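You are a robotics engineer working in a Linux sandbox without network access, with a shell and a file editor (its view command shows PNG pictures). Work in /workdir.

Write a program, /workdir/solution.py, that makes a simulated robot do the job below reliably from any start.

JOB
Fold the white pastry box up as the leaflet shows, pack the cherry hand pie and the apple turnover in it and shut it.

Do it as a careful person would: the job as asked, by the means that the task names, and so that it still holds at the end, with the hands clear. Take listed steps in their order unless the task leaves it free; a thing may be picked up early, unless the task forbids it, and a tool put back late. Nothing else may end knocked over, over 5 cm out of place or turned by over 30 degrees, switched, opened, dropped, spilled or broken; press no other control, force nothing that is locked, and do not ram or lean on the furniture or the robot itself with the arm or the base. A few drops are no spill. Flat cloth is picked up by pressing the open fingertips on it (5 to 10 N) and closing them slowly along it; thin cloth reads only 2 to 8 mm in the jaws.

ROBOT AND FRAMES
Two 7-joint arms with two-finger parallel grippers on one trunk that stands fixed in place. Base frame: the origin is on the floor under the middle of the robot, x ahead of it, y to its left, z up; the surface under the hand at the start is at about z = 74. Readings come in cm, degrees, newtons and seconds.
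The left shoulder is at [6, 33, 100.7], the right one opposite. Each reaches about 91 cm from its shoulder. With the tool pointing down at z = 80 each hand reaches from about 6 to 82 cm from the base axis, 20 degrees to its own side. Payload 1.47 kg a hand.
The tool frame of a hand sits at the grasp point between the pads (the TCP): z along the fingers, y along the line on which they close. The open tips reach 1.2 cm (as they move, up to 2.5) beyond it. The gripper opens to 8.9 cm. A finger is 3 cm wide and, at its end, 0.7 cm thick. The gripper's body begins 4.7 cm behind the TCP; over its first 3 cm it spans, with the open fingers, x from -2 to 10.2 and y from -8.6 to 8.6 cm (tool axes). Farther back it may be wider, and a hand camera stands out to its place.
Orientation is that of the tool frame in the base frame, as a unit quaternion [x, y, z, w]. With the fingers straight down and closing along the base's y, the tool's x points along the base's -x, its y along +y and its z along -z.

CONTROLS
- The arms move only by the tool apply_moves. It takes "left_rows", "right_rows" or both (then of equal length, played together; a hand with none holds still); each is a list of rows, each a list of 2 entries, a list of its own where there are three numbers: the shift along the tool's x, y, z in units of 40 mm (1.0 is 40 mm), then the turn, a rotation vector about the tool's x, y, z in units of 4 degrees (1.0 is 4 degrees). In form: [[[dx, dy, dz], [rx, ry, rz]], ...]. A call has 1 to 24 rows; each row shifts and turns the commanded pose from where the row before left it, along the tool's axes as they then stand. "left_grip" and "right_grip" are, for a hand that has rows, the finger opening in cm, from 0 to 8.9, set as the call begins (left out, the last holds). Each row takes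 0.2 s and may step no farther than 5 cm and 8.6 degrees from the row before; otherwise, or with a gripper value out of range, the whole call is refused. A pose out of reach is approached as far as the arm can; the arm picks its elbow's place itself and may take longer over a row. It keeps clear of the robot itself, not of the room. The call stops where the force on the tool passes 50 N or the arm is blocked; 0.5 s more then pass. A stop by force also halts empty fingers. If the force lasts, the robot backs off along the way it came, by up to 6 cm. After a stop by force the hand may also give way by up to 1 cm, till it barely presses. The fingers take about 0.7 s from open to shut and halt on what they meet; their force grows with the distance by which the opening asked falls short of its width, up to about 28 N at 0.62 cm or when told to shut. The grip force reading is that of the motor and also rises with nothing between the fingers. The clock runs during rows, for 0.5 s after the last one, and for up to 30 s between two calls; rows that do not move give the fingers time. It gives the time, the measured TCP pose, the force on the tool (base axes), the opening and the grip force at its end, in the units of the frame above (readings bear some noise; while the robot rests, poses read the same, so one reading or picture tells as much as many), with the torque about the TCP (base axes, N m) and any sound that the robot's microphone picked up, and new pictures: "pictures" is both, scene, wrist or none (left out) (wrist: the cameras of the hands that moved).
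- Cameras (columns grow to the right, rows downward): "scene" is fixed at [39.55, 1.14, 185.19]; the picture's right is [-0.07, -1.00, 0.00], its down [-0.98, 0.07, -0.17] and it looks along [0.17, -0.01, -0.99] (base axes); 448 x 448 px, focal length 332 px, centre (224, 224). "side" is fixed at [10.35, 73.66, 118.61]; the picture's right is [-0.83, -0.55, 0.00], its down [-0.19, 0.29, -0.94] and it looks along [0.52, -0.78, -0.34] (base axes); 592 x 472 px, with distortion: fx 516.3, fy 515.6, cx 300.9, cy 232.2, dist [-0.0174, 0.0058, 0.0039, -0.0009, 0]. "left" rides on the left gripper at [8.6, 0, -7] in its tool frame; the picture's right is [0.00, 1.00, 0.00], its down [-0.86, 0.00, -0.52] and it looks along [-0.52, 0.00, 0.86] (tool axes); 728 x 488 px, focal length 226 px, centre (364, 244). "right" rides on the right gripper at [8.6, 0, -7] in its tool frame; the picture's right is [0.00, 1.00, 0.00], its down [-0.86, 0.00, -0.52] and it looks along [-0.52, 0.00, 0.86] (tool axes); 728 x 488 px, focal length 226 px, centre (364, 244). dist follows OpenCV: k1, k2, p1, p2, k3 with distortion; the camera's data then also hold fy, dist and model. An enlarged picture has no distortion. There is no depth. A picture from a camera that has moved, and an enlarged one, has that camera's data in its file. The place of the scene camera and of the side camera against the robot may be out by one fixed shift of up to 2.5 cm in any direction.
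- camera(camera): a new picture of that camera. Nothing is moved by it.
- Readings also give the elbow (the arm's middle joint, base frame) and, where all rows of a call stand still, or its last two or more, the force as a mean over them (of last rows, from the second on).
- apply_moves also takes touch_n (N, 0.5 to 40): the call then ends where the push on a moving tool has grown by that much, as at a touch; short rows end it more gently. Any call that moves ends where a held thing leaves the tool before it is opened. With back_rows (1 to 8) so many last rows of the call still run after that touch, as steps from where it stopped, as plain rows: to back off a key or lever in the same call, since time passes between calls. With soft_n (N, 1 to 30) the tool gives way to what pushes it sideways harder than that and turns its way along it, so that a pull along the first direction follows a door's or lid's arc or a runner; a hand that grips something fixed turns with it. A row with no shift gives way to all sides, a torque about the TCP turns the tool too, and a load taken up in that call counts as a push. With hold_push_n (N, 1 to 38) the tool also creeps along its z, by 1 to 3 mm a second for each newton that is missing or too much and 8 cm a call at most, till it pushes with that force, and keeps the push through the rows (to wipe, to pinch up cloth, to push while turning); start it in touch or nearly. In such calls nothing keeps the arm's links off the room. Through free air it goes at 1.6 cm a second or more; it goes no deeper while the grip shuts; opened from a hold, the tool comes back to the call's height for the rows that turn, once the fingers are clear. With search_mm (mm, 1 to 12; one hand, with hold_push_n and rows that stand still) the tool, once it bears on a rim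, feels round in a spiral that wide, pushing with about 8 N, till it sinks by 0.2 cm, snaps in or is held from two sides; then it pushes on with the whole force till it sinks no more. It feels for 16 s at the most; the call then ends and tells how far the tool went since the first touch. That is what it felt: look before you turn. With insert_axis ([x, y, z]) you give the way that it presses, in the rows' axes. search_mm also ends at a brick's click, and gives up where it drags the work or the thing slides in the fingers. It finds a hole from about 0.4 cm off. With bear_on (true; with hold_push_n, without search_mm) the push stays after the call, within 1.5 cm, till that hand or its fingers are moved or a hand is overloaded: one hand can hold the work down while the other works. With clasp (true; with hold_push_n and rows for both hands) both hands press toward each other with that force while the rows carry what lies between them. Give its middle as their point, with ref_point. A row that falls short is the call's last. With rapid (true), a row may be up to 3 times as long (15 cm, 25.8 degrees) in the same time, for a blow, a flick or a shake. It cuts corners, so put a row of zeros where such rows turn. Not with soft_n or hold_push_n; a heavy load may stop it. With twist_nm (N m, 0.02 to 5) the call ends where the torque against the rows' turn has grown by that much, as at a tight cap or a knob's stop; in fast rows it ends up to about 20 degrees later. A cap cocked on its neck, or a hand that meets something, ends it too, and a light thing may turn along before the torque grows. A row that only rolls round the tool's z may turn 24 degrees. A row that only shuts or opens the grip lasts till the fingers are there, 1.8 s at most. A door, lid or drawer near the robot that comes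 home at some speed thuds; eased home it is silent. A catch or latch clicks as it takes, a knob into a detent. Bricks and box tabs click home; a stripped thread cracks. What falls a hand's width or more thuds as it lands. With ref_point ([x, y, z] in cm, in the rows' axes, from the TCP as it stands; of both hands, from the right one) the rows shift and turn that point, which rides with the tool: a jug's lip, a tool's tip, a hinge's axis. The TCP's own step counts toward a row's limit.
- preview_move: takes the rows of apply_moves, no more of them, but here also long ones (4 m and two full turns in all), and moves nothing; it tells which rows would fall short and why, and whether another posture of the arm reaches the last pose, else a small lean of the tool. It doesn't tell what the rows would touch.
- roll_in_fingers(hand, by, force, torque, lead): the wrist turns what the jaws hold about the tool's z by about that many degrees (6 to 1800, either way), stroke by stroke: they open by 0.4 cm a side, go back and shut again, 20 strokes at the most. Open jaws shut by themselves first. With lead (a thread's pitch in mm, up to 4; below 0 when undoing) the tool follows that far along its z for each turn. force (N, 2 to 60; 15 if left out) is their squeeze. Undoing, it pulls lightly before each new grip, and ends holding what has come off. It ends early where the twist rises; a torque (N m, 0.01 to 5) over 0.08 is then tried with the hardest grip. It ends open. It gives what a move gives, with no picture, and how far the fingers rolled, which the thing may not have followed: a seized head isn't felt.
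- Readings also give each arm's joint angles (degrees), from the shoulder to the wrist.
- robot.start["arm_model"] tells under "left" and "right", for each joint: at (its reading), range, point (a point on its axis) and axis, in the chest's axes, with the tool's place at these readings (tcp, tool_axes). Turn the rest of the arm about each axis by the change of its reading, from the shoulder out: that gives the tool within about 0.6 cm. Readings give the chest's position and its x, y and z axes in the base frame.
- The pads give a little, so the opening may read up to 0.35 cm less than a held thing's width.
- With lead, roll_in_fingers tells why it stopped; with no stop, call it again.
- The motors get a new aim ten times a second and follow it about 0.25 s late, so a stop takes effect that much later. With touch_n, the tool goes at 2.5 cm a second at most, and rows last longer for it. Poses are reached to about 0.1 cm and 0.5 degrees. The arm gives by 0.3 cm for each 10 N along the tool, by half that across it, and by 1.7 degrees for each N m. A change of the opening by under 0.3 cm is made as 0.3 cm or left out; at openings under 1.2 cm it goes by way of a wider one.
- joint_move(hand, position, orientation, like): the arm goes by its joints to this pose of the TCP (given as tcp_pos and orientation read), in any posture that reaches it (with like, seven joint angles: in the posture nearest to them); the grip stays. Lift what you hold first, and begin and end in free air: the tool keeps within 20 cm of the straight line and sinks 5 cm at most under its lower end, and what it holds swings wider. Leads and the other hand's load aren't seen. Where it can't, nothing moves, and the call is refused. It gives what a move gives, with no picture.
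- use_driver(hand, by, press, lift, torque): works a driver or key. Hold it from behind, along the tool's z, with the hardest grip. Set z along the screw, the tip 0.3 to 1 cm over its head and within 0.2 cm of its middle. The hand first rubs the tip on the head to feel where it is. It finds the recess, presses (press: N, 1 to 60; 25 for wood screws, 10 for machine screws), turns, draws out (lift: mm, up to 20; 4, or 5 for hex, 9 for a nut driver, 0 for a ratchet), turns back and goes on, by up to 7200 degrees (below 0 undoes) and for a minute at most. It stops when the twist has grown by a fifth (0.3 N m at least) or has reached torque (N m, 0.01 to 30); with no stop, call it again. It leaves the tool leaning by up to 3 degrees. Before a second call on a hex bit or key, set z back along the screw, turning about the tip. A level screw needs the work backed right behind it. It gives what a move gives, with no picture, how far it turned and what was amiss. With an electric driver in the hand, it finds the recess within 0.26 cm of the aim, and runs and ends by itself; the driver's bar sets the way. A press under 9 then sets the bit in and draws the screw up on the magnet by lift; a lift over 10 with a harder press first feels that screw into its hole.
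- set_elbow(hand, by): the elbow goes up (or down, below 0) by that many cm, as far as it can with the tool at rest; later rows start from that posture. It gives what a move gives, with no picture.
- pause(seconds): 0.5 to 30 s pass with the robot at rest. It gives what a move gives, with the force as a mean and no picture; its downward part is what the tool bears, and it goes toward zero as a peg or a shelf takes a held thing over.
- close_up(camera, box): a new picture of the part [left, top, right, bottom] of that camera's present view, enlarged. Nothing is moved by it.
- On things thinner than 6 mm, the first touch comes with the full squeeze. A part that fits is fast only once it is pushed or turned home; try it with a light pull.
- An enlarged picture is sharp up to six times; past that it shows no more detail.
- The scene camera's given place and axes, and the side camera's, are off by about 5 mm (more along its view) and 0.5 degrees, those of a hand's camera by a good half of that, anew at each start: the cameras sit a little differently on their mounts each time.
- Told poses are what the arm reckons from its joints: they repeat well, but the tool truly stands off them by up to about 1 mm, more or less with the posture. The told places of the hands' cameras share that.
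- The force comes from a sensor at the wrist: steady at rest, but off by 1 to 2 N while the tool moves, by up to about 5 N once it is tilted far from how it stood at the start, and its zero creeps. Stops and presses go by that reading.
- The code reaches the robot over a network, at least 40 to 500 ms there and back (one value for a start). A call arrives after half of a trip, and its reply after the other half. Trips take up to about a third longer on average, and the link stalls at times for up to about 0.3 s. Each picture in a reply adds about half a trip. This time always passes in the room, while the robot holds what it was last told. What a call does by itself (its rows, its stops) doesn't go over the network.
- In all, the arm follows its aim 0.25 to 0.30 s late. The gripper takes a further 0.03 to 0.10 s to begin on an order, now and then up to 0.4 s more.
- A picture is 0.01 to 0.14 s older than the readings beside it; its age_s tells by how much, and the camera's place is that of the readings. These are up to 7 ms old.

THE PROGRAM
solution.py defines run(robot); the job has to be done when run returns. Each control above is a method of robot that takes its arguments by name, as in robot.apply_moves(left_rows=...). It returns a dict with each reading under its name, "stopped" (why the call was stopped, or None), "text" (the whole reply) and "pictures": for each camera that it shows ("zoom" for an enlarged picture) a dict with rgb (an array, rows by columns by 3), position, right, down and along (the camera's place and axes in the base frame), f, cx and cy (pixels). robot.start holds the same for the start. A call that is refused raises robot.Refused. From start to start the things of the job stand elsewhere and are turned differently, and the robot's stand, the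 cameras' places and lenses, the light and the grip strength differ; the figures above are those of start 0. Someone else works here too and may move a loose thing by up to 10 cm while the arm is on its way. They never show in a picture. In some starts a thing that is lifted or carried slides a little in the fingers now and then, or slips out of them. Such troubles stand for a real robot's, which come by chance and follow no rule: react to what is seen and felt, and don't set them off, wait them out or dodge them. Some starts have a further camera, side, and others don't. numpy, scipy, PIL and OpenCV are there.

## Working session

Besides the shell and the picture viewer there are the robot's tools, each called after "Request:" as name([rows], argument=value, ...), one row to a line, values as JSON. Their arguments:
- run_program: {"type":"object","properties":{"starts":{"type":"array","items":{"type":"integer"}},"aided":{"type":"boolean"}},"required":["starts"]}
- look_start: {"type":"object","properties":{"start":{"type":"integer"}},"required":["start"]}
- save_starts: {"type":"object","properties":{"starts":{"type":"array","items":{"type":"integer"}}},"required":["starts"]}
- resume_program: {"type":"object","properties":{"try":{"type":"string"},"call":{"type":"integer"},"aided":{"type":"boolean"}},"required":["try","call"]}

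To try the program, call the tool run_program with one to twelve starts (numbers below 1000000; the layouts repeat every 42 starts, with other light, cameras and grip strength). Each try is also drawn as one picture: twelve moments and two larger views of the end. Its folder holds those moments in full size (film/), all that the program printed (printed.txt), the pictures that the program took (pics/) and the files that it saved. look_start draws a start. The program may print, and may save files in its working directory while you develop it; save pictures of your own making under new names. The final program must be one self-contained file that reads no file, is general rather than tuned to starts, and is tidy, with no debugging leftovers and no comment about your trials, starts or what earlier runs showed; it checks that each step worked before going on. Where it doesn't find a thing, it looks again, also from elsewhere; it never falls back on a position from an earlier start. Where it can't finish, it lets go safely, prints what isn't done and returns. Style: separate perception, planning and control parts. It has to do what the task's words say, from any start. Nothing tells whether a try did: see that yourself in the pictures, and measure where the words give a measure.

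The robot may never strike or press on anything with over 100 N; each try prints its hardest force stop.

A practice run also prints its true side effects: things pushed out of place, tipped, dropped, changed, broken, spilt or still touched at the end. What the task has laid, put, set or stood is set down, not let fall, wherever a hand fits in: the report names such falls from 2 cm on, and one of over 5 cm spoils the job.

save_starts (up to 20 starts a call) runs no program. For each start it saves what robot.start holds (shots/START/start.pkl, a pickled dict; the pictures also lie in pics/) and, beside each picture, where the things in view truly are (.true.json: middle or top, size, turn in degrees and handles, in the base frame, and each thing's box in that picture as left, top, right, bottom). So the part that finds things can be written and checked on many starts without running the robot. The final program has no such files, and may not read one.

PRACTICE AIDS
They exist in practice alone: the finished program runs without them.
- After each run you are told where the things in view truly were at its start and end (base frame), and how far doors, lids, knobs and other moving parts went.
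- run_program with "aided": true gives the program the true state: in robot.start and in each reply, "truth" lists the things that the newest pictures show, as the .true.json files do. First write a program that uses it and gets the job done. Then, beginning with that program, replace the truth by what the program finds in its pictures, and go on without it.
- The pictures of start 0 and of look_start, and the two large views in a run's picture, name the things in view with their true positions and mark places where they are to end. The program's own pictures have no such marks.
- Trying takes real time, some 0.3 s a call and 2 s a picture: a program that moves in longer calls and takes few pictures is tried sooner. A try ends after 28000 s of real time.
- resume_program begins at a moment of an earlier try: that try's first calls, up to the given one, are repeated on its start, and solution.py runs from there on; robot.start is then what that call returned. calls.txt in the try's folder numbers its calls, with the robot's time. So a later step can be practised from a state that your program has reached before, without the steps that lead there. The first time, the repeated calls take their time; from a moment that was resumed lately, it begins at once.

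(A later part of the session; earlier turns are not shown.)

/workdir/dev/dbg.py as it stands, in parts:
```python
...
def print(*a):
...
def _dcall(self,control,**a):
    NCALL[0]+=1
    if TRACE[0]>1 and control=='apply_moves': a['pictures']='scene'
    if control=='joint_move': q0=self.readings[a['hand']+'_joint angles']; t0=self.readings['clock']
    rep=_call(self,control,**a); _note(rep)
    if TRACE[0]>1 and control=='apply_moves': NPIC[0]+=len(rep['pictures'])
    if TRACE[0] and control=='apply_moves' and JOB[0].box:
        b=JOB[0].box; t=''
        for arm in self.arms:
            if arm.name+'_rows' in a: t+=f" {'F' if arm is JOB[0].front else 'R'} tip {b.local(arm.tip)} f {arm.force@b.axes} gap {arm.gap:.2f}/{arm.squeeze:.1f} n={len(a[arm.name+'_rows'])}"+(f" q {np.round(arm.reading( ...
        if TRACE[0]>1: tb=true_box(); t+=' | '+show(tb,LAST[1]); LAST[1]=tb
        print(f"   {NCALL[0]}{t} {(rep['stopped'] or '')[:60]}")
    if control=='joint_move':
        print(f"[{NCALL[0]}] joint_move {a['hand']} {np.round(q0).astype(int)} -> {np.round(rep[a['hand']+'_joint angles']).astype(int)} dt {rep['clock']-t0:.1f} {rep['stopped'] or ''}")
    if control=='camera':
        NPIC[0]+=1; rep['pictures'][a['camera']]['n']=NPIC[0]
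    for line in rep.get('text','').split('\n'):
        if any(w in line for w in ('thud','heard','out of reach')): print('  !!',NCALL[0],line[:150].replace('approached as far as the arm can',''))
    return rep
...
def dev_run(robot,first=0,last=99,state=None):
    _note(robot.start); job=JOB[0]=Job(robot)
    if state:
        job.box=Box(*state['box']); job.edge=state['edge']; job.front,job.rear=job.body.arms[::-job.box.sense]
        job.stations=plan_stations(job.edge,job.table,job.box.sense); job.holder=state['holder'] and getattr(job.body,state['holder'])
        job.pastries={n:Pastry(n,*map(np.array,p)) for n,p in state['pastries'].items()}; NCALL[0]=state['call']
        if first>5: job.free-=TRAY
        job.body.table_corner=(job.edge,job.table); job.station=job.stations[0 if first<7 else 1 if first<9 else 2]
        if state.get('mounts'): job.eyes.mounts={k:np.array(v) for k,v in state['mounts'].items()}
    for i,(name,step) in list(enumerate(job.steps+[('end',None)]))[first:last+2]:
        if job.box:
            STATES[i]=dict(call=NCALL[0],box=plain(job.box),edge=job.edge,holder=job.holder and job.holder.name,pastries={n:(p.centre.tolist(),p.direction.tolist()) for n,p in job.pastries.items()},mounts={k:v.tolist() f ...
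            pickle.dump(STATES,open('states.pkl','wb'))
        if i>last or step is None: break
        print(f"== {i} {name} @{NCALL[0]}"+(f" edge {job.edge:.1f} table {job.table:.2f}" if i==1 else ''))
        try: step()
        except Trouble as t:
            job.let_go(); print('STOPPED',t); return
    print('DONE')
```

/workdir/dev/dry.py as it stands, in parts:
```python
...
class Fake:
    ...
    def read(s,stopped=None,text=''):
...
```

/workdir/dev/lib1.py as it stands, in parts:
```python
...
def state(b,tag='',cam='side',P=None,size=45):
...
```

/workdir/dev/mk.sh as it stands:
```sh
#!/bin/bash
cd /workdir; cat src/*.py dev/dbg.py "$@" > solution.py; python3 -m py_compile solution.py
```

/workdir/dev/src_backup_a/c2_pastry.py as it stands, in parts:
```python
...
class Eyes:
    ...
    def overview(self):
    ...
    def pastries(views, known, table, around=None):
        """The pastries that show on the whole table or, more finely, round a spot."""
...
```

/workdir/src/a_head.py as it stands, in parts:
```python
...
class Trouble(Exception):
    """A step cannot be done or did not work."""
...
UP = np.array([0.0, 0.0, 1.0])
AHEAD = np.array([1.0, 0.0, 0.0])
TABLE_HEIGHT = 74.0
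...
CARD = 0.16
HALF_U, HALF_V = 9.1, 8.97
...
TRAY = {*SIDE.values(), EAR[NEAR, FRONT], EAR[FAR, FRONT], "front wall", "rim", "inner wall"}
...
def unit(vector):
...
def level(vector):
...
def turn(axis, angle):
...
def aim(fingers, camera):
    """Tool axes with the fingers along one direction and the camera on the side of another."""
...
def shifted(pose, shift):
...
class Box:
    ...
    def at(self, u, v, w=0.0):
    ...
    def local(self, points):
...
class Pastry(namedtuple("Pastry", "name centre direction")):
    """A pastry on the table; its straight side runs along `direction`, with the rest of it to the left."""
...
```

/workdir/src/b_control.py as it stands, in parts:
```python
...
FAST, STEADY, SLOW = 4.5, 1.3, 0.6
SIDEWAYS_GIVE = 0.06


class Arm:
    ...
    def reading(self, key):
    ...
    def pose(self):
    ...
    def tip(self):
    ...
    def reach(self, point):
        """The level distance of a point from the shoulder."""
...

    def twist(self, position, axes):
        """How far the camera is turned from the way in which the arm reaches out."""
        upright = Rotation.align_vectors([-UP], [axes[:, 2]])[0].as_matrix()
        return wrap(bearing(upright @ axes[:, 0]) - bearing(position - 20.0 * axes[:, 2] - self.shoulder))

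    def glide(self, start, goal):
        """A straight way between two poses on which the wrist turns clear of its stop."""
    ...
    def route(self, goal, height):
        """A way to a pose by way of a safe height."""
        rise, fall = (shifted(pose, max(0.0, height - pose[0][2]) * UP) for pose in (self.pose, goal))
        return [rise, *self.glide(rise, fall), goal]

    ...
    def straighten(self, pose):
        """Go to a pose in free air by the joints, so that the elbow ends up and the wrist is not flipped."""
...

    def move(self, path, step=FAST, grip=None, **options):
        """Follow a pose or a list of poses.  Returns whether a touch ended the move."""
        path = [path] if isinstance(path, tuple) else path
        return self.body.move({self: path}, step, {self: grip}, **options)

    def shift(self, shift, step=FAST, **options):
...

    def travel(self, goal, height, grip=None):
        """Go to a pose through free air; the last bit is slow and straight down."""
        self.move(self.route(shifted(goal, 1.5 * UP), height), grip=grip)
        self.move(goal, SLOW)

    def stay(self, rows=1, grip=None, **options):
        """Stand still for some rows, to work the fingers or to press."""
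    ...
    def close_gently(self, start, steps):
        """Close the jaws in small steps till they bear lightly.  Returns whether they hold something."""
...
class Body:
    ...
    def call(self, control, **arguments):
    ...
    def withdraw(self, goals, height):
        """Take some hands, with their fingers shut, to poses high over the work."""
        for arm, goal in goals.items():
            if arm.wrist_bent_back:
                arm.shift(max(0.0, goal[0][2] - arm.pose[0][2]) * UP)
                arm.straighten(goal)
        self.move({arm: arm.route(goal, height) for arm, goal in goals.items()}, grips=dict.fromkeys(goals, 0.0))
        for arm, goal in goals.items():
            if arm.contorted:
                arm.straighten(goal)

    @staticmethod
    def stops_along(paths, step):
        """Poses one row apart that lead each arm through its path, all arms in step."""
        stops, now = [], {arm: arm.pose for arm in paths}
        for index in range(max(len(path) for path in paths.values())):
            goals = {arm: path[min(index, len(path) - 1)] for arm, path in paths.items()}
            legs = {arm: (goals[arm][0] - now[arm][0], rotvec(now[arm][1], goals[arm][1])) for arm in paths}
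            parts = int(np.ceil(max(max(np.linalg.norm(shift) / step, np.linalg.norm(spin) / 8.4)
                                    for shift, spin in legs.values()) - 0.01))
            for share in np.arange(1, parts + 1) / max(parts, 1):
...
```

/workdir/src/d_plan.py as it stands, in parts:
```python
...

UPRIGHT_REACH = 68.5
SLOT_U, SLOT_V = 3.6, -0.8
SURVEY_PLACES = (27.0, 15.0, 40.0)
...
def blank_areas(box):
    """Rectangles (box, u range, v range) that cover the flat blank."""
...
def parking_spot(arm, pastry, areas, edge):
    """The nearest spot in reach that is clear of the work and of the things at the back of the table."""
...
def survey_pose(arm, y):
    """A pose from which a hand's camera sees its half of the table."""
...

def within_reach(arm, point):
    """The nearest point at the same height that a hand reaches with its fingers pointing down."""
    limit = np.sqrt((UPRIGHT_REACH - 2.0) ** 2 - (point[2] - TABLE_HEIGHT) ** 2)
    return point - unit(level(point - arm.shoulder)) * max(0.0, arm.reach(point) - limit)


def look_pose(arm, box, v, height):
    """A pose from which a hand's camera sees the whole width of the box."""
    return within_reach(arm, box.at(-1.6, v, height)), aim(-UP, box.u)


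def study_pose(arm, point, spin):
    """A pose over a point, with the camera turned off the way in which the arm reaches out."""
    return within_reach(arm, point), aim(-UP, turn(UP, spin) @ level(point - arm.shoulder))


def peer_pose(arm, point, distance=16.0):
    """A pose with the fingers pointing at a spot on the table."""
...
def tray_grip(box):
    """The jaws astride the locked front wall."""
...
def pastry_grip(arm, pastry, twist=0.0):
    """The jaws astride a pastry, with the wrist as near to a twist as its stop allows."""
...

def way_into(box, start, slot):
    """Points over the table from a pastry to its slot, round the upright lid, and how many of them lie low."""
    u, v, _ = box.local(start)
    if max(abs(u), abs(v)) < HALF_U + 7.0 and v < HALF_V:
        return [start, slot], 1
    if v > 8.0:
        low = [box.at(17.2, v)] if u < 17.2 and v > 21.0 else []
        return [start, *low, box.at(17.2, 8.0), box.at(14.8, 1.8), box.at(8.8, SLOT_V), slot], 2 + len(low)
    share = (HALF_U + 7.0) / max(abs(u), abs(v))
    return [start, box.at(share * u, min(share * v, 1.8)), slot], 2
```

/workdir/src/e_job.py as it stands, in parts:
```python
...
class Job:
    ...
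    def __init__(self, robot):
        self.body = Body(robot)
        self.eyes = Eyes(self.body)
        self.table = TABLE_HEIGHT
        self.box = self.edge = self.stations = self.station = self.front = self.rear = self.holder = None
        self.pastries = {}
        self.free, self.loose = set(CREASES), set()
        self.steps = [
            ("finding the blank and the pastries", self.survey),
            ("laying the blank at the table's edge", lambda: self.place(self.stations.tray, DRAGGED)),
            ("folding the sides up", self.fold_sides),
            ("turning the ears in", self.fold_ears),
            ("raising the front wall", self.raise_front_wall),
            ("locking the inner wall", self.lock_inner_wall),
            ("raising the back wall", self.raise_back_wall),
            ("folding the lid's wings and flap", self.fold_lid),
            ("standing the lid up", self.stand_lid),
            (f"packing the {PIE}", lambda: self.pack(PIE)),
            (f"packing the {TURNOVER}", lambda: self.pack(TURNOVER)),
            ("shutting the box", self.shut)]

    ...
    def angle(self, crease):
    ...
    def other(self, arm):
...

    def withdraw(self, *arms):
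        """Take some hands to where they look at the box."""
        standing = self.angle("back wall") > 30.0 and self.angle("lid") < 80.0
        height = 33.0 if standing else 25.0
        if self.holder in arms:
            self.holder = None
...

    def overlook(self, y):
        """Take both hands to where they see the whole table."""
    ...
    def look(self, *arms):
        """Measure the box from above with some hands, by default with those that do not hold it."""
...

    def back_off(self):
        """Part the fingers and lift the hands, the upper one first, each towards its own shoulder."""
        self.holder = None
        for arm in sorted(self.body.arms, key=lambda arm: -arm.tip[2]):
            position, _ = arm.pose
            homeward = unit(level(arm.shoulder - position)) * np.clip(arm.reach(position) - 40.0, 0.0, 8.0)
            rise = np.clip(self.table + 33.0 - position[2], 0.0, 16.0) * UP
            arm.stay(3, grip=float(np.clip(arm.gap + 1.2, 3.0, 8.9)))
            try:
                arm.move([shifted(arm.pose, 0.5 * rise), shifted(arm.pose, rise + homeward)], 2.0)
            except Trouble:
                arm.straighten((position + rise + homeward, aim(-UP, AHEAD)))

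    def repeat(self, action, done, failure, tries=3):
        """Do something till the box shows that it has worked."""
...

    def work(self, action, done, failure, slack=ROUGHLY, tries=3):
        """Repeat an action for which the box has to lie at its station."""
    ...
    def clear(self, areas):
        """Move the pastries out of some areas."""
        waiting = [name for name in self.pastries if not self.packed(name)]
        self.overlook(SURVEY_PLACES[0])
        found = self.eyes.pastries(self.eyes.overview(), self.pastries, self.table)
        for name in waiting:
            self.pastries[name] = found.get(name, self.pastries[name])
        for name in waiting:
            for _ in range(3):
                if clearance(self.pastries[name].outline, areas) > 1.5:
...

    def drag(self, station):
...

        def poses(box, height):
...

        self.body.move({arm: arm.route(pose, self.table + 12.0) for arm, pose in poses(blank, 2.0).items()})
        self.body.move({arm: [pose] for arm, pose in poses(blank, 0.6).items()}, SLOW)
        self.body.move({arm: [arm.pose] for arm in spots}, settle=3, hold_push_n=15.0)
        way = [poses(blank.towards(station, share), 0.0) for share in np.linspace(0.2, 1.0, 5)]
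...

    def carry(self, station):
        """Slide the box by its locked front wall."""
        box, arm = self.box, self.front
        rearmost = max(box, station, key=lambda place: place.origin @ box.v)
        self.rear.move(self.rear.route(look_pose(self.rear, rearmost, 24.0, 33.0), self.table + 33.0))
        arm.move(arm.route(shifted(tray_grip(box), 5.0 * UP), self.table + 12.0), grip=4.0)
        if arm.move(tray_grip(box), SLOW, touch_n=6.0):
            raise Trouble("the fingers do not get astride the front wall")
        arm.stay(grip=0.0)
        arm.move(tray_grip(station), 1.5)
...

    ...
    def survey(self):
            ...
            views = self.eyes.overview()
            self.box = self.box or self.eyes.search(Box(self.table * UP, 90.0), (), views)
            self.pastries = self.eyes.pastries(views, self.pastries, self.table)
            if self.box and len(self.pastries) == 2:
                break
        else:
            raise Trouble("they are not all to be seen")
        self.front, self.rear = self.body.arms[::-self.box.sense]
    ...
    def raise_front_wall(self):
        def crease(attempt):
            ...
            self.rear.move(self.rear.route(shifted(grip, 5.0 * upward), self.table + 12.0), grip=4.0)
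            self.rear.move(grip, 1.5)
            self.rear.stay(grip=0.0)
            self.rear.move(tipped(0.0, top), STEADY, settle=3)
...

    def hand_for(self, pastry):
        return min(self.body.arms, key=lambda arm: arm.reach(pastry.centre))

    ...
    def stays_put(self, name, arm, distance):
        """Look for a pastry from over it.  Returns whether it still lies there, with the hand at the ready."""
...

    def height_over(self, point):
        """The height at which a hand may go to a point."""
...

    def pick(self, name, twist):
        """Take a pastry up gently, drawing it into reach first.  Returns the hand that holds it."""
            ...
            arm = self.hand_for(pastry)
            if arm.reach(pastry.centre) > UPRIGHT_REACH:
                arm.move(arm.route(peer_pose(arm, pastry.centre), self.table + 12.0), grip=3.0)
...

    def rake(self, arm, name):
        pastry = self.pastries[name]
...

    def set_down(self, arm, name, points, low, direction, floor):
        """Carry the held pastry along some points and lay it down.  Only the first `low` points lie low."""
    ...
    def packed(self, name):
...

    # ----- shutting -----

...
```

```bash
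cd /workdir; rm -rf dev/src_backup_b; cp -r src dev/src_backup_b; python3 - <<'E'
import re
def sub(path,old,new):
    s=open(path).read(); assert s.count(old)==1,(path,old[:60],s.count(old)); open(path,'w').write(s.replace(old,new))
B='src/b_control.py'; D='src/d_plan.py'; E='src/e_job.py'
sub(B,'''SIDEWAYS_GIVE = 0.06
''','''SIDEWAYS_GIVE = 0.06
WRIST_LENGTH, ARM_REACH = 26.7, 68.5
''')
sub(B,'''    def twist(self, position, axes):''','''    def within_reach(self, pose):
        """A pose, drawn in towards the shoulder as far as the arm's length asks for."""
        wrist = pose[0] - WRIST_LENGTH * pose[1][:, 2] - self.shoulder
        excess = np.linalg.norm(level(wrist)) - np.sqrt(ARM_REACH ** 2 - wrist[2] ** 2)
        return shifted(pose, -max(0.0, excess) * unit(level(wrist)))

    def raised(self, pose, height):
        """A pose that lies at a height at least."""
        return self.within_reach(shifted(pose, (height - pose[0][2]) * UP)) if height > pose[0][2] else pose

    def twist(self, position, axes):''')
sub(B,'''        rise, fall = (shifted(pose, max(0.0, height - pose[0][2]) * UP) for pose in (self.pose, goal))
        return [rise, *self.glide(rise, fall), goal]''','''        rise = self.raised(self.pose, height)
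        return [rise, *self.glide(rise, self.raised(goal, height)), goal]''')
sub(B,'''    def move(self, path, step=FAST, grip=None, **options):''','''    def raise_elbow(self):
        """Bring the elbow back up; it drifts sideways while the wrist turns."""
        if abs(self.reading("joint angles")[2]) > 25.0:
            self.body.call("set_elbow", hand=self.name, by=20.0)

    def move(self, path, step=FAST, grip=None, **options):''')
sub(B,'''    def travel(self, goal, height, grip=None):
        """Go to a pose through free air; the last bit is slow and straight down."""
        self.move(self.route(shifted(goal, 1.5 * UP), height), grip=grip)
        self.move(goal, SLOW)
''','''    def approach(self, goal):
        self.body.approach({self: goal})

    def travel(self, goal, height, grip=None):
        """Go to a pose through free air; from the height of the walls on, the hand feels its way straight down."""
        self.move(self.route(self.raised(shifted(goal, 1.5 * UP), TABLE_HEIGHT + 9.5), height), grip=grip)
        self.approach(goal)

    def lower(self, height):
        """Lower a load till it touches or the hand is at a height.  Returns whether it got about that far."""
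        self.shift((height - self.pose[0][2]) * UP, SLOW, touch_n=2.5)
        return self.pose[0][2] < height + 1.5
''')
sub(B,'''                arm.shift(max(0.0, goal[0][2] - arm.pose[0][2]) * UP)
''','''                arm.move(arm.raised(arm.pose, goal[0][2]))
''')
sub(B,'''    @staticmethod
    def stops_along(''','''    def approach(self, goals):
        """Go slowly to poses close by, without running into anything."""
        if self.move({arm: [goal] for arm, goal in goals.items()}, SLOW, touch_n=10.0):
            raise Trouble("something is in the fingers' way")

    @staticmethod
    def stops_along(''')

sub(D,'''UPRIGHT_REACH = 68.5
''','')
sub(D,'''def within_reach(arm, point):
    """The nearest point at the same height that a hand reaches with its fingers pointing down."""
    limit = np.sqrt((UPRIGHT_REACH - 2.0) ** 2 - (point[2] - TABLE_HEIGHT) ** 2)
    return point - unit(level(point - arm.shoulder)) * max(0.0, arm.reach(point) - limit)


''','')
sub(D,"return within_reach(arm, box.at(-1.6, v, height)), aim(-UP, box.u)","return arm.within_reach((box.at(-1.6, v, height), aim(-UP, box.u)))")
sub(D,"return within_reach(arm, point), aim(-UP, turn(UP, spin) @ level(point - arm.shoulder))","return arm.within_reach((point, aim(-UP, turn(UP, spin) @ level(point - arm.shoulder))))")
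s=open(D).read().replace('UPRIGHT_REACH','ARM_REACH'); 
s=s[:s.index('def way_into(')]+'''def way_into(box, start, slot):
    """Points on the table from a pastry to its slot, round the upright lid: those passed low, and those passed high."""
    u, v, _ = box.local(start)
    if max(abs(u), abs(v)) < HALF_U + 7.0 and v < HALF_V:
        return [start], [slot]
    if v > 8.0:
        corner = [box.at(17.2, v)] if u < 17.2 and v > 21.0 else []
        return [start, *corner, box.at(17.2, 8.0)], [box.at(14.8, 1.8), box.at(8.8, SLOT_V), slot]
    share = (HALF_U + 7.0) / max(abs(u), abs(v))
    return [start, box.at(share * u, min(share * v, 1.8))], [slot]


def carry_legs(arm, low, high, direction):
    """Two paths for a held pastry: just over the table while it turns, and then over the height of the walls."""
    position, axes = arm.pose
    low, high = ([level(point) + position[2] * UP for point in points] for points in (low, high))
    turning = arm.glide((position, axes), (low[-1], aim(-UP, direction)))
    length = np.cumsum([0.0] + [np.linalg.norm(b - a) for a, b in zip(low, low[1:])])
    lift = (1.2 if len(low) > 1 else 7.0) * UP
    first = [(position + lift, axes)]
    for count, (_, attitude) in enumerate(turning, 1):
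        place = [np.interp(count / len(turning) * length[-1], length, column) for column in np.transpose(low)]
        first.append((place + lift, attitude))
    return [first, [(point + 7.0 * UP, turning[-1][1]) for point in (low[-1], *high)]] if high else [first]


'''
open(D,'w').write(s)

sub(E,'''        self.pastries = {}
''','''        self.pastries, self.packed = {}, {}
''')
s=open(E).read()
a=s.index('    def back_off(self):'); b=s.index('    def repeat(')
s=s[:a]+'''    def back_off(self):
        """Part the fingers and lift the hands, the upper one first."""
        self.holder = None
        for arm in sorted(self.body.arms, key=lambda arm: -arm.tip[2]):
            goal = arm.raised(arm.pose, min(arm.pose[0][2] + 16.0, self.table + 33.0))
            arm.stay(3, grip=float(np.clip(arm.gap + 1.2, 3.0, 8.9)))
            try:
                arm.move(goal, 2.0)
            except Trouble:
                arm.straighten(arm.within_reach((goal[0], aim(-UP, AHEAD))))

'''+s[b:]
a=s.index('    def pick(self'); b=s.index('    def rake(self')
s=s[:a]+'''    def hover(self, arm, pose, grip):
        """Bring a hand to a pose over the table.  From high up it goes by its joints, to arrive with the elbow up."""
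        if arm.tip[2] > self.table + 30.0:
            arm.straighten(arm.raised(pose, self.table + 33.0))
        by_lid = self.lid_stands() and np.linalg.norm(level(pose[0] - self.box.at(0.0, 5.0))) < 22.0
        arm.move(arm.route(pose, self.table + (33.0 if by_lid else 12.0)), grip=grip)

    def fetch(self, name, reach):
        """Rake a pastry in till it lies within some reach of a shoulder."""
        def too_far():
            return self.hand_for(name).reach(self.pastries[name].centre) > reach

        if not too_far():
            return
        for _ in range(7):
            arm = self.hand_for(name)
            self.hover(arm, peer_pose(arm, self.pastries[name].centre), 3.0)
            if self.stays_put(name, arm, 3.0):
                if not too_far():
                    return
                self.rake(arm, name)
        raise Trouble(f"the {name} cannot be drawn into reach")

    def pick(self, name, twist):
        """Take a pastry up gently.  Returns the hand that holds it."""
        for _ in range(6):
            self.fetch(name, ARM_REACH + 2.0)
            arm = self.hand_for(name)
            self.hover(arm, shifted(pastry_grip(arm, self.pastries[name], twist(arm)), 10.0 * UP), 7.2)
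            if not self.stays_put(name, arm, 2.5):
                continue
            grip = pastry_grip(arm, self.pastries[name], arm.twist(*arm.pose))
            arm.move(arm.glide(arm.pose, shifted(grip, 7.0 * UP)), 2.5)
            if not arm.move(grip, SLOW, touch_n=2.5) and arm.close_gently(6.1, 9):
                return arm
            arm.stay(grip=7.2)
            arm.shift(10.0 * UP)
        raise Trouble(f"the {name} cannot be taken up")

'''+s[b:]
a=s.index('    def set_down(self'); b=s.index('    # ----- shutting')
s=s[:a]+'''    def set_down(self, arm, name, legs, floor):
        """Carry the held pastry and lay it down; if something lies under it there, take it back to where it was."""
        start, passed = arm.pose, []
        try:
            for leg in legs:
                arm.move(leg, 2.0, loaded=True)
                passed += leg
                arm.raise_elbow()
        except Trouble as trouble:
            print(f"The {name} was not carried all the way, as {trouble}.")
        if arm.squeeze > 0.8 and not arm.lower(start[0][2] + floor):
            arm.move([arm.raised(arm.pose, start[0][2] + 7.0), *reversed(passed or legs[0][:1])], 2.0)
            arm.lower(start[0][2])
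        arm.stay(2, grip=arm.gap + 1.0)
        self.pastries[name] = Pastry(name, level(arm.pose[0]) + self.table * UP, arm.pose[1][:, 0])
        arm.move(arm.raised(arm.pose, start[0][2] + 11.0), 2.5)
        found = self.spot(name, arm)
        self.pastries.update(found)
        return found

    def park(self, name, areas):
        arm = self.pick(name, lambda hand: 0.0)
        spot = parking_spot(arm, self.pastries[name], areas + blank_areas(self.box), self.edge)
        direction = pastry_grip(arm, spot, arm.twist(*arm.pose))[1][:, 0]
        self.set_down(arm, name, carry_legs(arm, [arm.pose[0], spot.centre], [], direction), 0.05)

    def pack(self, name):
        def put_in(_):
            box = self.box
            from_behind = box.local(self.pastries[name].centre)[1] > 0.0
            half = next((-np.sign(u) for u in self.packed.values()), 1 if from_behind else -1)
            slot = box.at(SLOT_U * half, SLOT_V)
            self.overlook(38.0)
            arm = self.pick(name, lambda hand: hand.twist(slot, aim(-UP, -box.v)))
            found = self.set_down(arm, name, carry_legs(arm, *way_into(box, arm.pose[0], slot), -box.v), CARD + 0.05)
            self.look(*self.body.arms)
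            for pastry in found.values():
                self.packed.pop(pastry.name, None)
                if np.abs(self.box.local(pastry.outline)[:, :2]).max() < 8.0:
                    self.packed[pastry.name] = self.box.local(pastry.centre)[0]

        self.work(put_in, lambda: name in self.packed, f"the {name} is not in the box", tries=4)

'''+s[b:]
a=s.index('    def height_over(self'); b=s.index('    def hover(self')
s=s[:a]+s[b:]
open(E,'w').write(s)
sub(E,'''    def hand_for(self, pastry):
        return min(self.body.arms, key=lambda arm: arm.reach(pastry.centre))''','''    def hand_for(self, name):
        return min(self.body.arms, key=lambda arm: arm.reach(self.pastries[name].centre))''')
sub(E,'''    def withdraw(self, *arms):
        """Take some hands to where they look at the box."""
        standing = self.angle("back wall") > 30.0 and self.angle("lid") < 80.0
        height = 33.0 if standing else 25.0
''','''    def lid_stands(self):
        return self.angle("back wall") > 30.0 and self.angle("lid") < 80.0

    def withdraw(self, *arms):
        """Take some hands to where they look at the box."""
        height = 33.0 if self.lid_stands() else 25.0
''')
sub(E,'''        """Move the pastries out of some areas."""
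        waiting = [name for name in self.pastries if not self.packed(name)]
        self.overlook(SURVEY_PLACES[0])
        found = self.eyes.pastries(self.eyes.overview(), self.pastries, self.table)
        for name in waiting:
            self.pastries[name] = found.get(name, self.pastries[name])
        for name in waiting:
            for _ in range(3):''','''        """Move the pastries out of some areas.  Far ones are drawn in too, before the lid rises into the arms' way."""
        self.overlook(SURVEY_PLACES[0])
        self.pastries.update(self.eyes.pastries(self.eyes.overview(), self.pastries, self.table))
        for name in [name for name in self.pastries if name not in self.packed]:
            if self.station is self.stations.lid:
                self.fetch(name, ARM_REACH + 1.0)
            for _ in range(3):''')
sub(E,'''        self.body.move({arm: arm.route(pose, self.table + 12.0) for arm, pose in poses(blank, 2.0).items()})
        self.body.move({arm: [pose] for arm, pose in poses(blank, 0.6).items()}, SLOW)
''','''        self.body.move({arm: arm.route(pose, self.table + 12.0) for arm, pose in poses(blank, 7.0).items()})
        self.body.approach(poses(blank, 0.6))
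''')
sub(E,'''        box, arm = self.box, self.front
        rearmost = max(box, station, key=lambda place: place.origin @ box.v)
        self.rear.move(self.rear.route(look_pose(self.rear, rearmost, 24.0, 33.0), self.table + 33.0))
        arm.move(arm.route(shifted(tray_grip(box), 5.0 * UP), self.table + 12.0), grip=4.0)
        if arm.move(tray_grip(box), SLOW, touch_n=6.0):
            raise Trouble("the fingers do not get astride the front wall")
''','''        box = self.box
        arm = self.front if self.front.reach(tray_grip(box)[0]) < ARM_REACH else self.rear
        aside = self.other(arm)
        self.body.withdraw({aside: survey_pose(aside, 38.0)}, self.table + 33.0)
        arm.travel(tray_grip(box), self.table + 12.0, grip=4.0)
''')
sub(E,'''            self.rear.move(grip, 1.5)
''','''            self.rear.approach(grip)
''')
E
grep -n "UPRIGHT_REACH\|self.packed(" src/*.py; python3 - <<'E'
s=open('/workdir/dev/dbg.py').read()
s=s.replace("        if first>5: job.free-=TRAY\n","        if first>5: job.free-=TRAY\n        job.packed=dict(state.get('packed',{}))\n")
s=s.replace("edge=job.edge,holder=","edge=job.edge,packed={k:float(v) for k,v in job.packed.items()},holder=")
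s=s.replace("    if control=='joint_move': q0=","    if control in('joint_move','set_elbow'): q0=").replace("    if control=='joint_move':\n        print(f\"[{NCALL[0]}] joint_move","    if control in('joint_move','set_elbow'):\n        print(f\"[{NCALL[0]}] {control}")
open('/workdir/dev/dbg.py','w').write(s)
E
QQ=1 TRACE=1 dev/res.py 052_start1 6 10; QQ=1 TRACE=1 dev/res.py 052_start18 9 10
```

```text
resume 052_start1 call 207
resume 052_start18 call 361
```

Request:
resume_program(try="052_start18", call=361, aided=true)

```text
start 18: the program ran to its end; ended at 846 s after 43 calls; force stops 0; side effects: none; picture: runs/054_start18/film.png
truly, at the start (base frame, cm): white pastry box middle [40.2, 2.7, 74.1], turned 165.0 degrees; cherry hand pie middle [67.1, 34.8, 75.0], turned -65.0 degrees; white pastry box inside top [40.2, 2.6, 74.2], turned 165.0 degrees; apple turnover middle [60.0, -39.1, 75.0], turned -112.0 degrees; white pastry box inner wall middle [44.8, 19.6, 74.1], turned to -0.0 degrees (shut 90.0, open 0.0); white pastry box wall top middle [44.0, 16.8, 74.1], turned to -0.0 degrees (shut 90.0, open 0.0); white pastry box front wall middle [43.3, 13.9, 74.1], turned to -0.0 degrees (shut 90.0, open 0.0); white pastry box left front ear middle [54.6, 10.9, 74.1], turned to -0.0 degrees (shut 90.0, open 0.0); white pastry box right front ear middle [31.9, 17.0, 74.1], turned to -0.0 degrees (shut 90.0, open 0.0); white pastry box left back ear middle [48.6, -11.6, 74.1], turned to 0.0 degrees (shut 90.0, open 0.0); white pastry box left side middle [51.6, -0.4, 74.1], turned to -0.0 degrees (shut 90.0, open 0.0); white pastry box left lid wing middle [44.7, -22.7, 74.1], turned to 0.0 degrees (shut 90.0, open 0.0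); white pastry box back wall middle [37.2, -8.6, 74.1], turned to -0.0 degrees (shut 90.0, open 0.0); white pastry box lid middle [34.3, -19.5, 74.1], turned to -0.0 degrees (shut 90.0, open 0.0); white pastry box right side middle [28.8, 5.7, 74.1], turned to -0.0 degrees (shut 90.0, open 0.0); white pastry box lid flap middle [31.4, -30.0, 74.1], turned to 0.0 degrees (shut 90.0, open 0.0)
truly, at the end (base frame, cm): white pastry box middle [39.0, 9.9, 74.1], turned -180.0 degrees; cherry hand pie middle [35.3, 10.5, 75.2], turned -90.0 degrees; white pastry box inside top [39.0, 9.8, 74.2], turned -180.0 degrees; apple turnover middle [42.5, 10.3, 75.2], turned -90.0 degrees; white pastry box lid flap middle [39.0, -3.9, 96.4], turned to 58.0 degrees (shut 90.0, open 0.0); white pastry box lid middle [39.0, -4.3, 86.4], turned to 35.9 degrees (shut 90.0, open 0.0); white pastry box right lid wing middle [30.5, -2.2, 87.1], turned to 94.8 degrees (shut 90.0, open 0.0); white pastry box left lid wing middle [47.6, -2.2, 87.1], turned to 95.8 degrees (shut 90.0, open 0.0); white pastry box wall top middle [38.9, 18.7, 79.5], turned to 86.4 degrees (shut 90.0, open 0.0); white pastry box back wall middle [39.0, -1.0, 76.0], turned to 44.9 degrees (shut 90.0, open 0.0); white pastry box front wall middle [38.9, 18.9, 76.8], turned to 89.5 degrees (shut 90.0, open 0.0); white pastry box right back ear middle [32.9, 1.3, 76.7], turned to 93.9 degrees (shut 90.0, open 0.0); white pastry box inner wall middle [38.9, 18.4, 76.9], turned to 92.8 degrees (shut 90.0, open 0.0); white pastry box right front ear middle [32.8, 18.6, 76.7], turned to 89.6 degrees (shut 90.0, open 0.0); white pastry box left back ear middle [45.3, 1.2, 76.8], turned to 89.6 degrees (shut 90.0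, open 0.0); white pastry box left front ear middle [45.1, 18.7, 76.8], turned to 89.6 degrees (shut 90.0, open 0.0)
truly, parts that move: white pastry box inner wall turns from 90 (shut) to 0 (open) degrees: -0 at the start, -2.4 to 136.6 on the way, 92.8 at the end; white pastry box wall top turns from 90 (shut) to 0 (open) degrees: -0 at the start, -1.8 to 89.3 on the way, 86.4 at the end; white pastry box front wall turns from 90 (shut) to 0 (open) degrees: -0 at the start, -0 to 90.6 on the way, 89.5 at the end; white pastry box left front ear turns from 90 (shut) to 0 (open) degrees: -0 at the start, -74.5 to 146.1 on the way, 89.6 at the end; white pastry box right front ear turns from 90 (shut) to 0 (open) degrees: -0 at the start, -79.3 to 148.4 on the way, 89.6 at the end; white pastry box left back ear turns from 90 (shut) to 0 (open) degrees: 0 at the start, -77.8 to 167.2 on the way, 89.6 at the end; white pastry box left side turns from 90 (shut) to 0 (open) degrees: -0 at the start, -0 to 163.2 on the way, 89.2 at the end; white pastry box left lid wing turns from 90 (shut) to 0 (open) degrees: 0 at the start, 0 to 172 on the way, 95.8 at the end
@404 DONE
```

```bash
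cd /workdir; cat runs/054_start18/log.txt | cut -c1-200; QQ=1 TRACE=1 dev/res.py 052_start1 6 10
```

```text
== 9 packing the cherry hand pie @361
   362 F tip [  7.4 -28.2  35.9] f [-0.5 -0.4  1.1] gap 0.00/23.0 n=11 q [ 47 -57 -36 138 -45  62  27] R tip [ 7.3 47.8 35.9] f [ 0.1 -0.2 -0.4] gap 0.00/22.9 n=11 q [ 47 -57 -36 138 -44  62  26] 
[363] joint_move left [ 47 -57 -36 138 -45  62  27] -> [ -1  28  -1  63   0  90 112] dt 2.7 
   364 F tip [ 27.9 -24.7  10.3] f [0.2 0.2 0.6] gap 7.20/0.0 n=6 q [  0  32  -2  90   1  58 112] 
[365] pastries c [67.  34.9] -63 err 0.2 +2
   366 F tip [ 28.1 -25.2   7.1] f [0.1 0.1 0.2] gap 7.20/0.0 n=2 q [  0  35  -3  91   2  55 114] 
   367 F tip [ 28.1 -25.    0.3] f [0.3 0.1 0.3] gap 7.20/0.0 n=12 q [  0  41  -2  92   3  47 113] 
   368 F tip [ 27.9 -25.    0.3] f [ 0.3 -0.1  0.2] gap 5.79/0.1 n=2 q [  0  41  -2  93   3  46 113] 
   369 F tip [ 27.9 -25.    0.3] f [ 0.2 -0.2  0.2] gap 5.50/0.0 n=2 q [  0  41  -2  93   3  46 113] 
   370 F tip [ 27.9 -25.    0.3] f [ 0.2 -0.1  0.2] gap 5.18/0.0 n=2 q [  0  41  -2  93   3  46 113] 
   371 F tip [ 28.  -25.    0.3] f [ 0.4 -0.2  0.6] gap 4.93/0.3 n=2 q [  0  41  -2  93   3  46 113] 
   372 F tip [ 28.  -25.    0.2] f [ 0.  -0.1 -0.4] gap 4.64/1.3 n=2 q [  0  41  -2  93   3  46 113] stopped in row 2 (left hand): the held thing left the tool; 
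   373 F tip [ 28.  -25.    0.3] f [0.9 0.  2.2] gap 4.35/3.2 n=2 q [  0  41  -2  93   3  46 113] 
   374 F tip [ 16.2 -14.4   1.4] f [ 0.1  0.  -0.1] gap 4.35/2.7 n=9 q [  7  22   4 122  -2  36 102] 
   375 F tip [-3.6 -0.8  7.2] f [ 0.1 -0.2 -0.2] gap 4.35/2.8 n=15 q [ 21  -7  16 148   3  38 125] 
   376 F tip [-3.6 -0.8  0.5] f [ 0.3  0.  -0.2] gap 4.35/3.1 n=12 q [ 21   5  16 150  -3  25 130] 
   377 F tip [-3.6 -0.9  0.5] f [0.2 0.  0.3] gap 5.31/0.1 n=2 q [ 21   5  16 150  -3  25 130] 
   378 F tip [-3.7 -0.8 11.3] f [0.4 0.  0.1] gap 5.31/0.0 n=5 q [ 21 -12  16 146   5  46 124] 
[379] pastries c [35.3 10.4] -95 err 0.1 -5
   380 F tip [ -1.6 -20.9  30.6] f [ 0.  -0.1  0.3] gap 0.00/22.6 n=18 q [ 28 -34 -17 129 -10  84  15] R tip [-1.6 20.  30.5] f [ 0.3  0.2 -0.4] gap 0.00/22.2 n=18 q [ 66 -20 -25 118  -8  80  44] 
[382] 803s lr (38.9,9.8,-90) NS=92 FS=89 NFE=90 FFE=89 NBE=95 FBE=94 FW=87 WT=90 IW=91 BW=47 LID=34 FL=59 NW=96 FWG=95 | q 0.94 err -0.08 +0.11 +0.2  cpu 0.1
== 10 packing the apple turnover @382
   383 F tip [  7.5 -28.1  35.9] f [-0.8 -0.1  1.2] gap 0.00/22.6 n=11 q [ 23 -47 -24 140 -23  51  10] R tip [ 7.1 48.  35.8] f [ 0.1  0.6 -0.4] gap 0.00/22.9 n=11 q [ 46 -58 -36 138 -44  62  27] 
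[384] joint_move right [ 46 -58 -36 138 -44  62  27] -> [ -7  13   1  84   0  83 -78] dt 2.9 
   385 R tip [20.9 48.8 10.2] f [0.1 0.  0. ] gap 7.20/0.1 n=6 q [ -7  20   1 108   0  52 -78] 
[386] pastries a [ 60.1 -38.7] -112 err 0.4 +0
   387 R tip [21.  48.5  7.1] f [0.1 0.  0.1] gap 7.20/0.1 n=2 q [ -7  23   1 110   0  48 -74] 
   388 R tip [21.1 48.6  0.1] f [ 0.1  0.  -0.3] gap 7.20/0.0 n=12 q [ -6  31   0 111  -1  39 -74] 
   389 R tip [21.1 48.6  0.1] f [ 0.3 -0.1 -0.3] gap 5.79/0.1 n=2 q [ -6  31   0 111  -1  38 -74] 
   390 R tip [21.1 48.6  0.1] f [ 0.2 -0.1 -0.3] gap 5.50/0.0 n=2 q [ -6  31   0 111  -1  38 -74] 
   391 R tip [21.1 48.6  0.1] f [ 0.1 -0.2 -0.2] gap 5.18/0.0 n=2 q [ -6  31   0 111  -1  38 -74] 
   392 R tip [21.1 48.6  0.1] f [ 0.1 -0.1  0.1] gap 4.93/0.6 n=2 q [ -6  31   0 111  -1  39 -74] 
   393 R tip [21.1 48.6  0.2] f [ 0.2 -0.1  0.7] gap 4.64/2.2 n=2 q [ -6  31   0 111  -1  39 -74] 
   394 R tip [21.1 48.6  0.2] f [-0.3 -0.2  0.2] gap 4.48/3.6 n=2 q [ -6  31   0 111  -1  39 -74] 
   395 R tip [17.4  9.8  1.4] f [ 0.5  0.5 -0.4] gap 4.48/3.5 n=24 q [ 24  39  11  95 -10  47 -50] 
   396 R tip [17.3  8.1  1.4] f [-0.   0.5 -0.7] gap 4.48/3.7 n=1 q [ 25  40  12  92 -10  48 -49] 
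   397 R tip [ 3.6 -0.8  7.3] f [ 0.4  0.2 -0.5] gap 4.48/3.0 n=14 q [ 36  28  16 103 -10  50 -34] 
   398 R tip [ 3.6 -0.9  0.5] f [ 0.   0.  -0.5] gap 4.48/3.7 n=12 q [ 37  35  15 104 -12  42 -32] 
   399 R tip [ 3.6 -0.9  0.5] f [ 0.  -0.1 -0.2] gap 5.44/0.1 n=2 q [ 37  35  15 104 -12  42 -32] 
   400 R tip [ 3.6 -0.9 11.2] f [ 0.2 -0.3 -0.1] gap 5.44/0.0 n=5 q [ 35  25  18 101  -9  56 -34] 
[401] pastries c [35.4 10.7] -90 err 0.2 +0 a [42.6 10.5] -90 err 0.2 +0
   402 F tip [ -1.6 -21.   30.7] f [0.  0.  0.5] gap 0.00/23.0 n=17 q [ 29 -34 -18 129 -10  84  15] R tip [-1.6 20.  30.5] f [ 0.  -0.1 -0.5] gap 0.00/20.6 n=17 q [ 27 -18   8 118   2  80  34] 
[404] 846s lr (38.9,9.8,-90)  | q 0.91 err -0.09 +0.11 +0.1  cpu 0.1
DONE
resume 052_start1 call 207
```

Request:
resume_program(try="052_start1", call=207, aided=true)

```text
start 1: the program ran to its end; ended at 832 s after 191 calls; force stops 0; side effects: none; picture: runs/055_start1/film.png
truly, at the start (base frame, cm): white pastry box middle [65.2, -17.5, 74.1], turned 24.0 degrees; cherry hand pie middle [74.0, 20.2, 75.0], turned 173.0 degrees; white pastry box inside top [65.2, -17.4, 74.2], turned 24.0 degrees; apple turnover middle [85.3, -36.7, 75.0], turned -117.0 degrees; white pastry box left front ear middle [59.3, -33.0, 74.1], turned to -0.0 degrees (shut 90.0, open 0.0); white pastry box left side middle [54.5, -22.4, 74.1], turned to 0.0 degrees (shut 90.0, open 0.0); white pastry box left back ear middle [49.7, -11.8, 74.1], turned to 0.0 degrees (shut 90.0, open 0.0); white pastry box front wall middle [70.0, -28.2, 74.1], turned to -0.0 degrees (shut 90.0, open 0.0); white pastry box wall top middle [71.3, -30.9, 74.1], turned to -0.0 degrees (shut 90.0, open 0.0); white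 pastry box inner wall middle [72.5, -33.5, 74.1], turned to -0.0 degrees (shut 90.0, open 0.0); white pastry box back wall middle [60.4, -6.9, 74.1], turned to -0.0 degrees (shut 90.0, open 0.0); white pastry box left lid wing middle [45.6, -0.8, 74.1], turned to 0.0 degrees (shut 90.0, open 0.0)
truly, at the end (base frame, cm): white pastry box middle [51.9, 2.3, 74.1], turned 4.0 degrees; cherry hand pie middle [55.7, 1.9, 75.2], turned 94.0 degrees; white pastry box inside top [51.9, 2.5, 74.2], turned 4.0 degrees; apple turnover middle [48.6, 1.3, 75.2], turned -86.0 degrees; white pastry box lid flap middle [50.9, 16.3, 96.4], turned to 57.7 degrees (shut 90.0, open 0.0); white pastry box lid middle [50.9, 16.6, 86.4], turned to 35.5 degrees (shut 90.0, open 0.0); white pastry box left lid wing middle [42.5, 13.9, 87.1], turned to 94.3 degrees (shut 90.0, open 0.0); white pastry box right lid wing middle [59.6, 15.2, 87.1], turned to 95.4 degrees (shut 90.0, open 0.0); white pastry box wall top middle [52.6, -6.4, 79.5], turned to 84.0 degrees (shut 90.0, open 0.0); white pastry box back wall middle [51.1, 13.2, 76.0], turned to 44.6 degrees (shut 90.0, open 0.0); white pastry box front wall middle [52.6, -6.6, 76.8], turned to 89.5 degrees (shut 90.0, open 0.0); white pastry box left back ear middle [45.1, 10.6, 76.8], turned to 90.3 degrees (shut 90.0, open 0.0); white pastry box inner wall middle [52.6, -6.1, 76.9], turned to 95.2 degrees (shut 90.0, open 0.0); white pastry box left front ear middle [46.4, -6.8, 76.8], turned to 89.6 degrees (shut 90.0, open 0.0); white pastry box right back ear middle [57.5, 11.5, 76.8], turned to 89.9 degrees (shut 90.0, open 0.0); white pastry box right front ear middle [58.8, -5.9, 76.8], turned to 89.6 degrees (shut 90.0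, open 0.0)
truly, parts that move: white pastry box left front ear turns from 90 (shut) to 0 (open) degrees: -0 at the start, -77.1 to 144.8 on the way, 89.6 at the end; white pastry box left side turns from 90 (shut) to 0 (open) degrees: 0 at the start, 0 to 164 on the way, 89.3 at the end; white pastry box left back ear turns from 90 (shut) to 0 (open) degrees: 0 at the start, -80.8 to 164.2 on the way, 90.3 at the end; white pastry box front wall turns from 90 (shut) to 0 (open) degrees: -0 at the start, -0 to 90.5 on the way, 89.5 at the end; white pastry box wall top turns from 90 (shut) to 0 (open) degrees: -0 at the start, -0.7 to 88.2 on the way, 84 at the end; white pastry box inner wall turns from 90 (shut) to 0 (open) degrees: -0 at the start, -0.8 to 130.3 on the way, 95.2 at the end; white pastry box back wall turns from 90 (shut) to 0 (open) degrees: -0 at the start, -0 to 90.5 on the way, 44.6 at the end; white pastry box left lid wing turns from 90 (shut) to 0 (open) degrees: 0 at the start, 0 to 170 on the way, 94.3 at the end
@371 The apple turnover was not carried all the way, as it slipped out of the fingers.
@398 DONE
```

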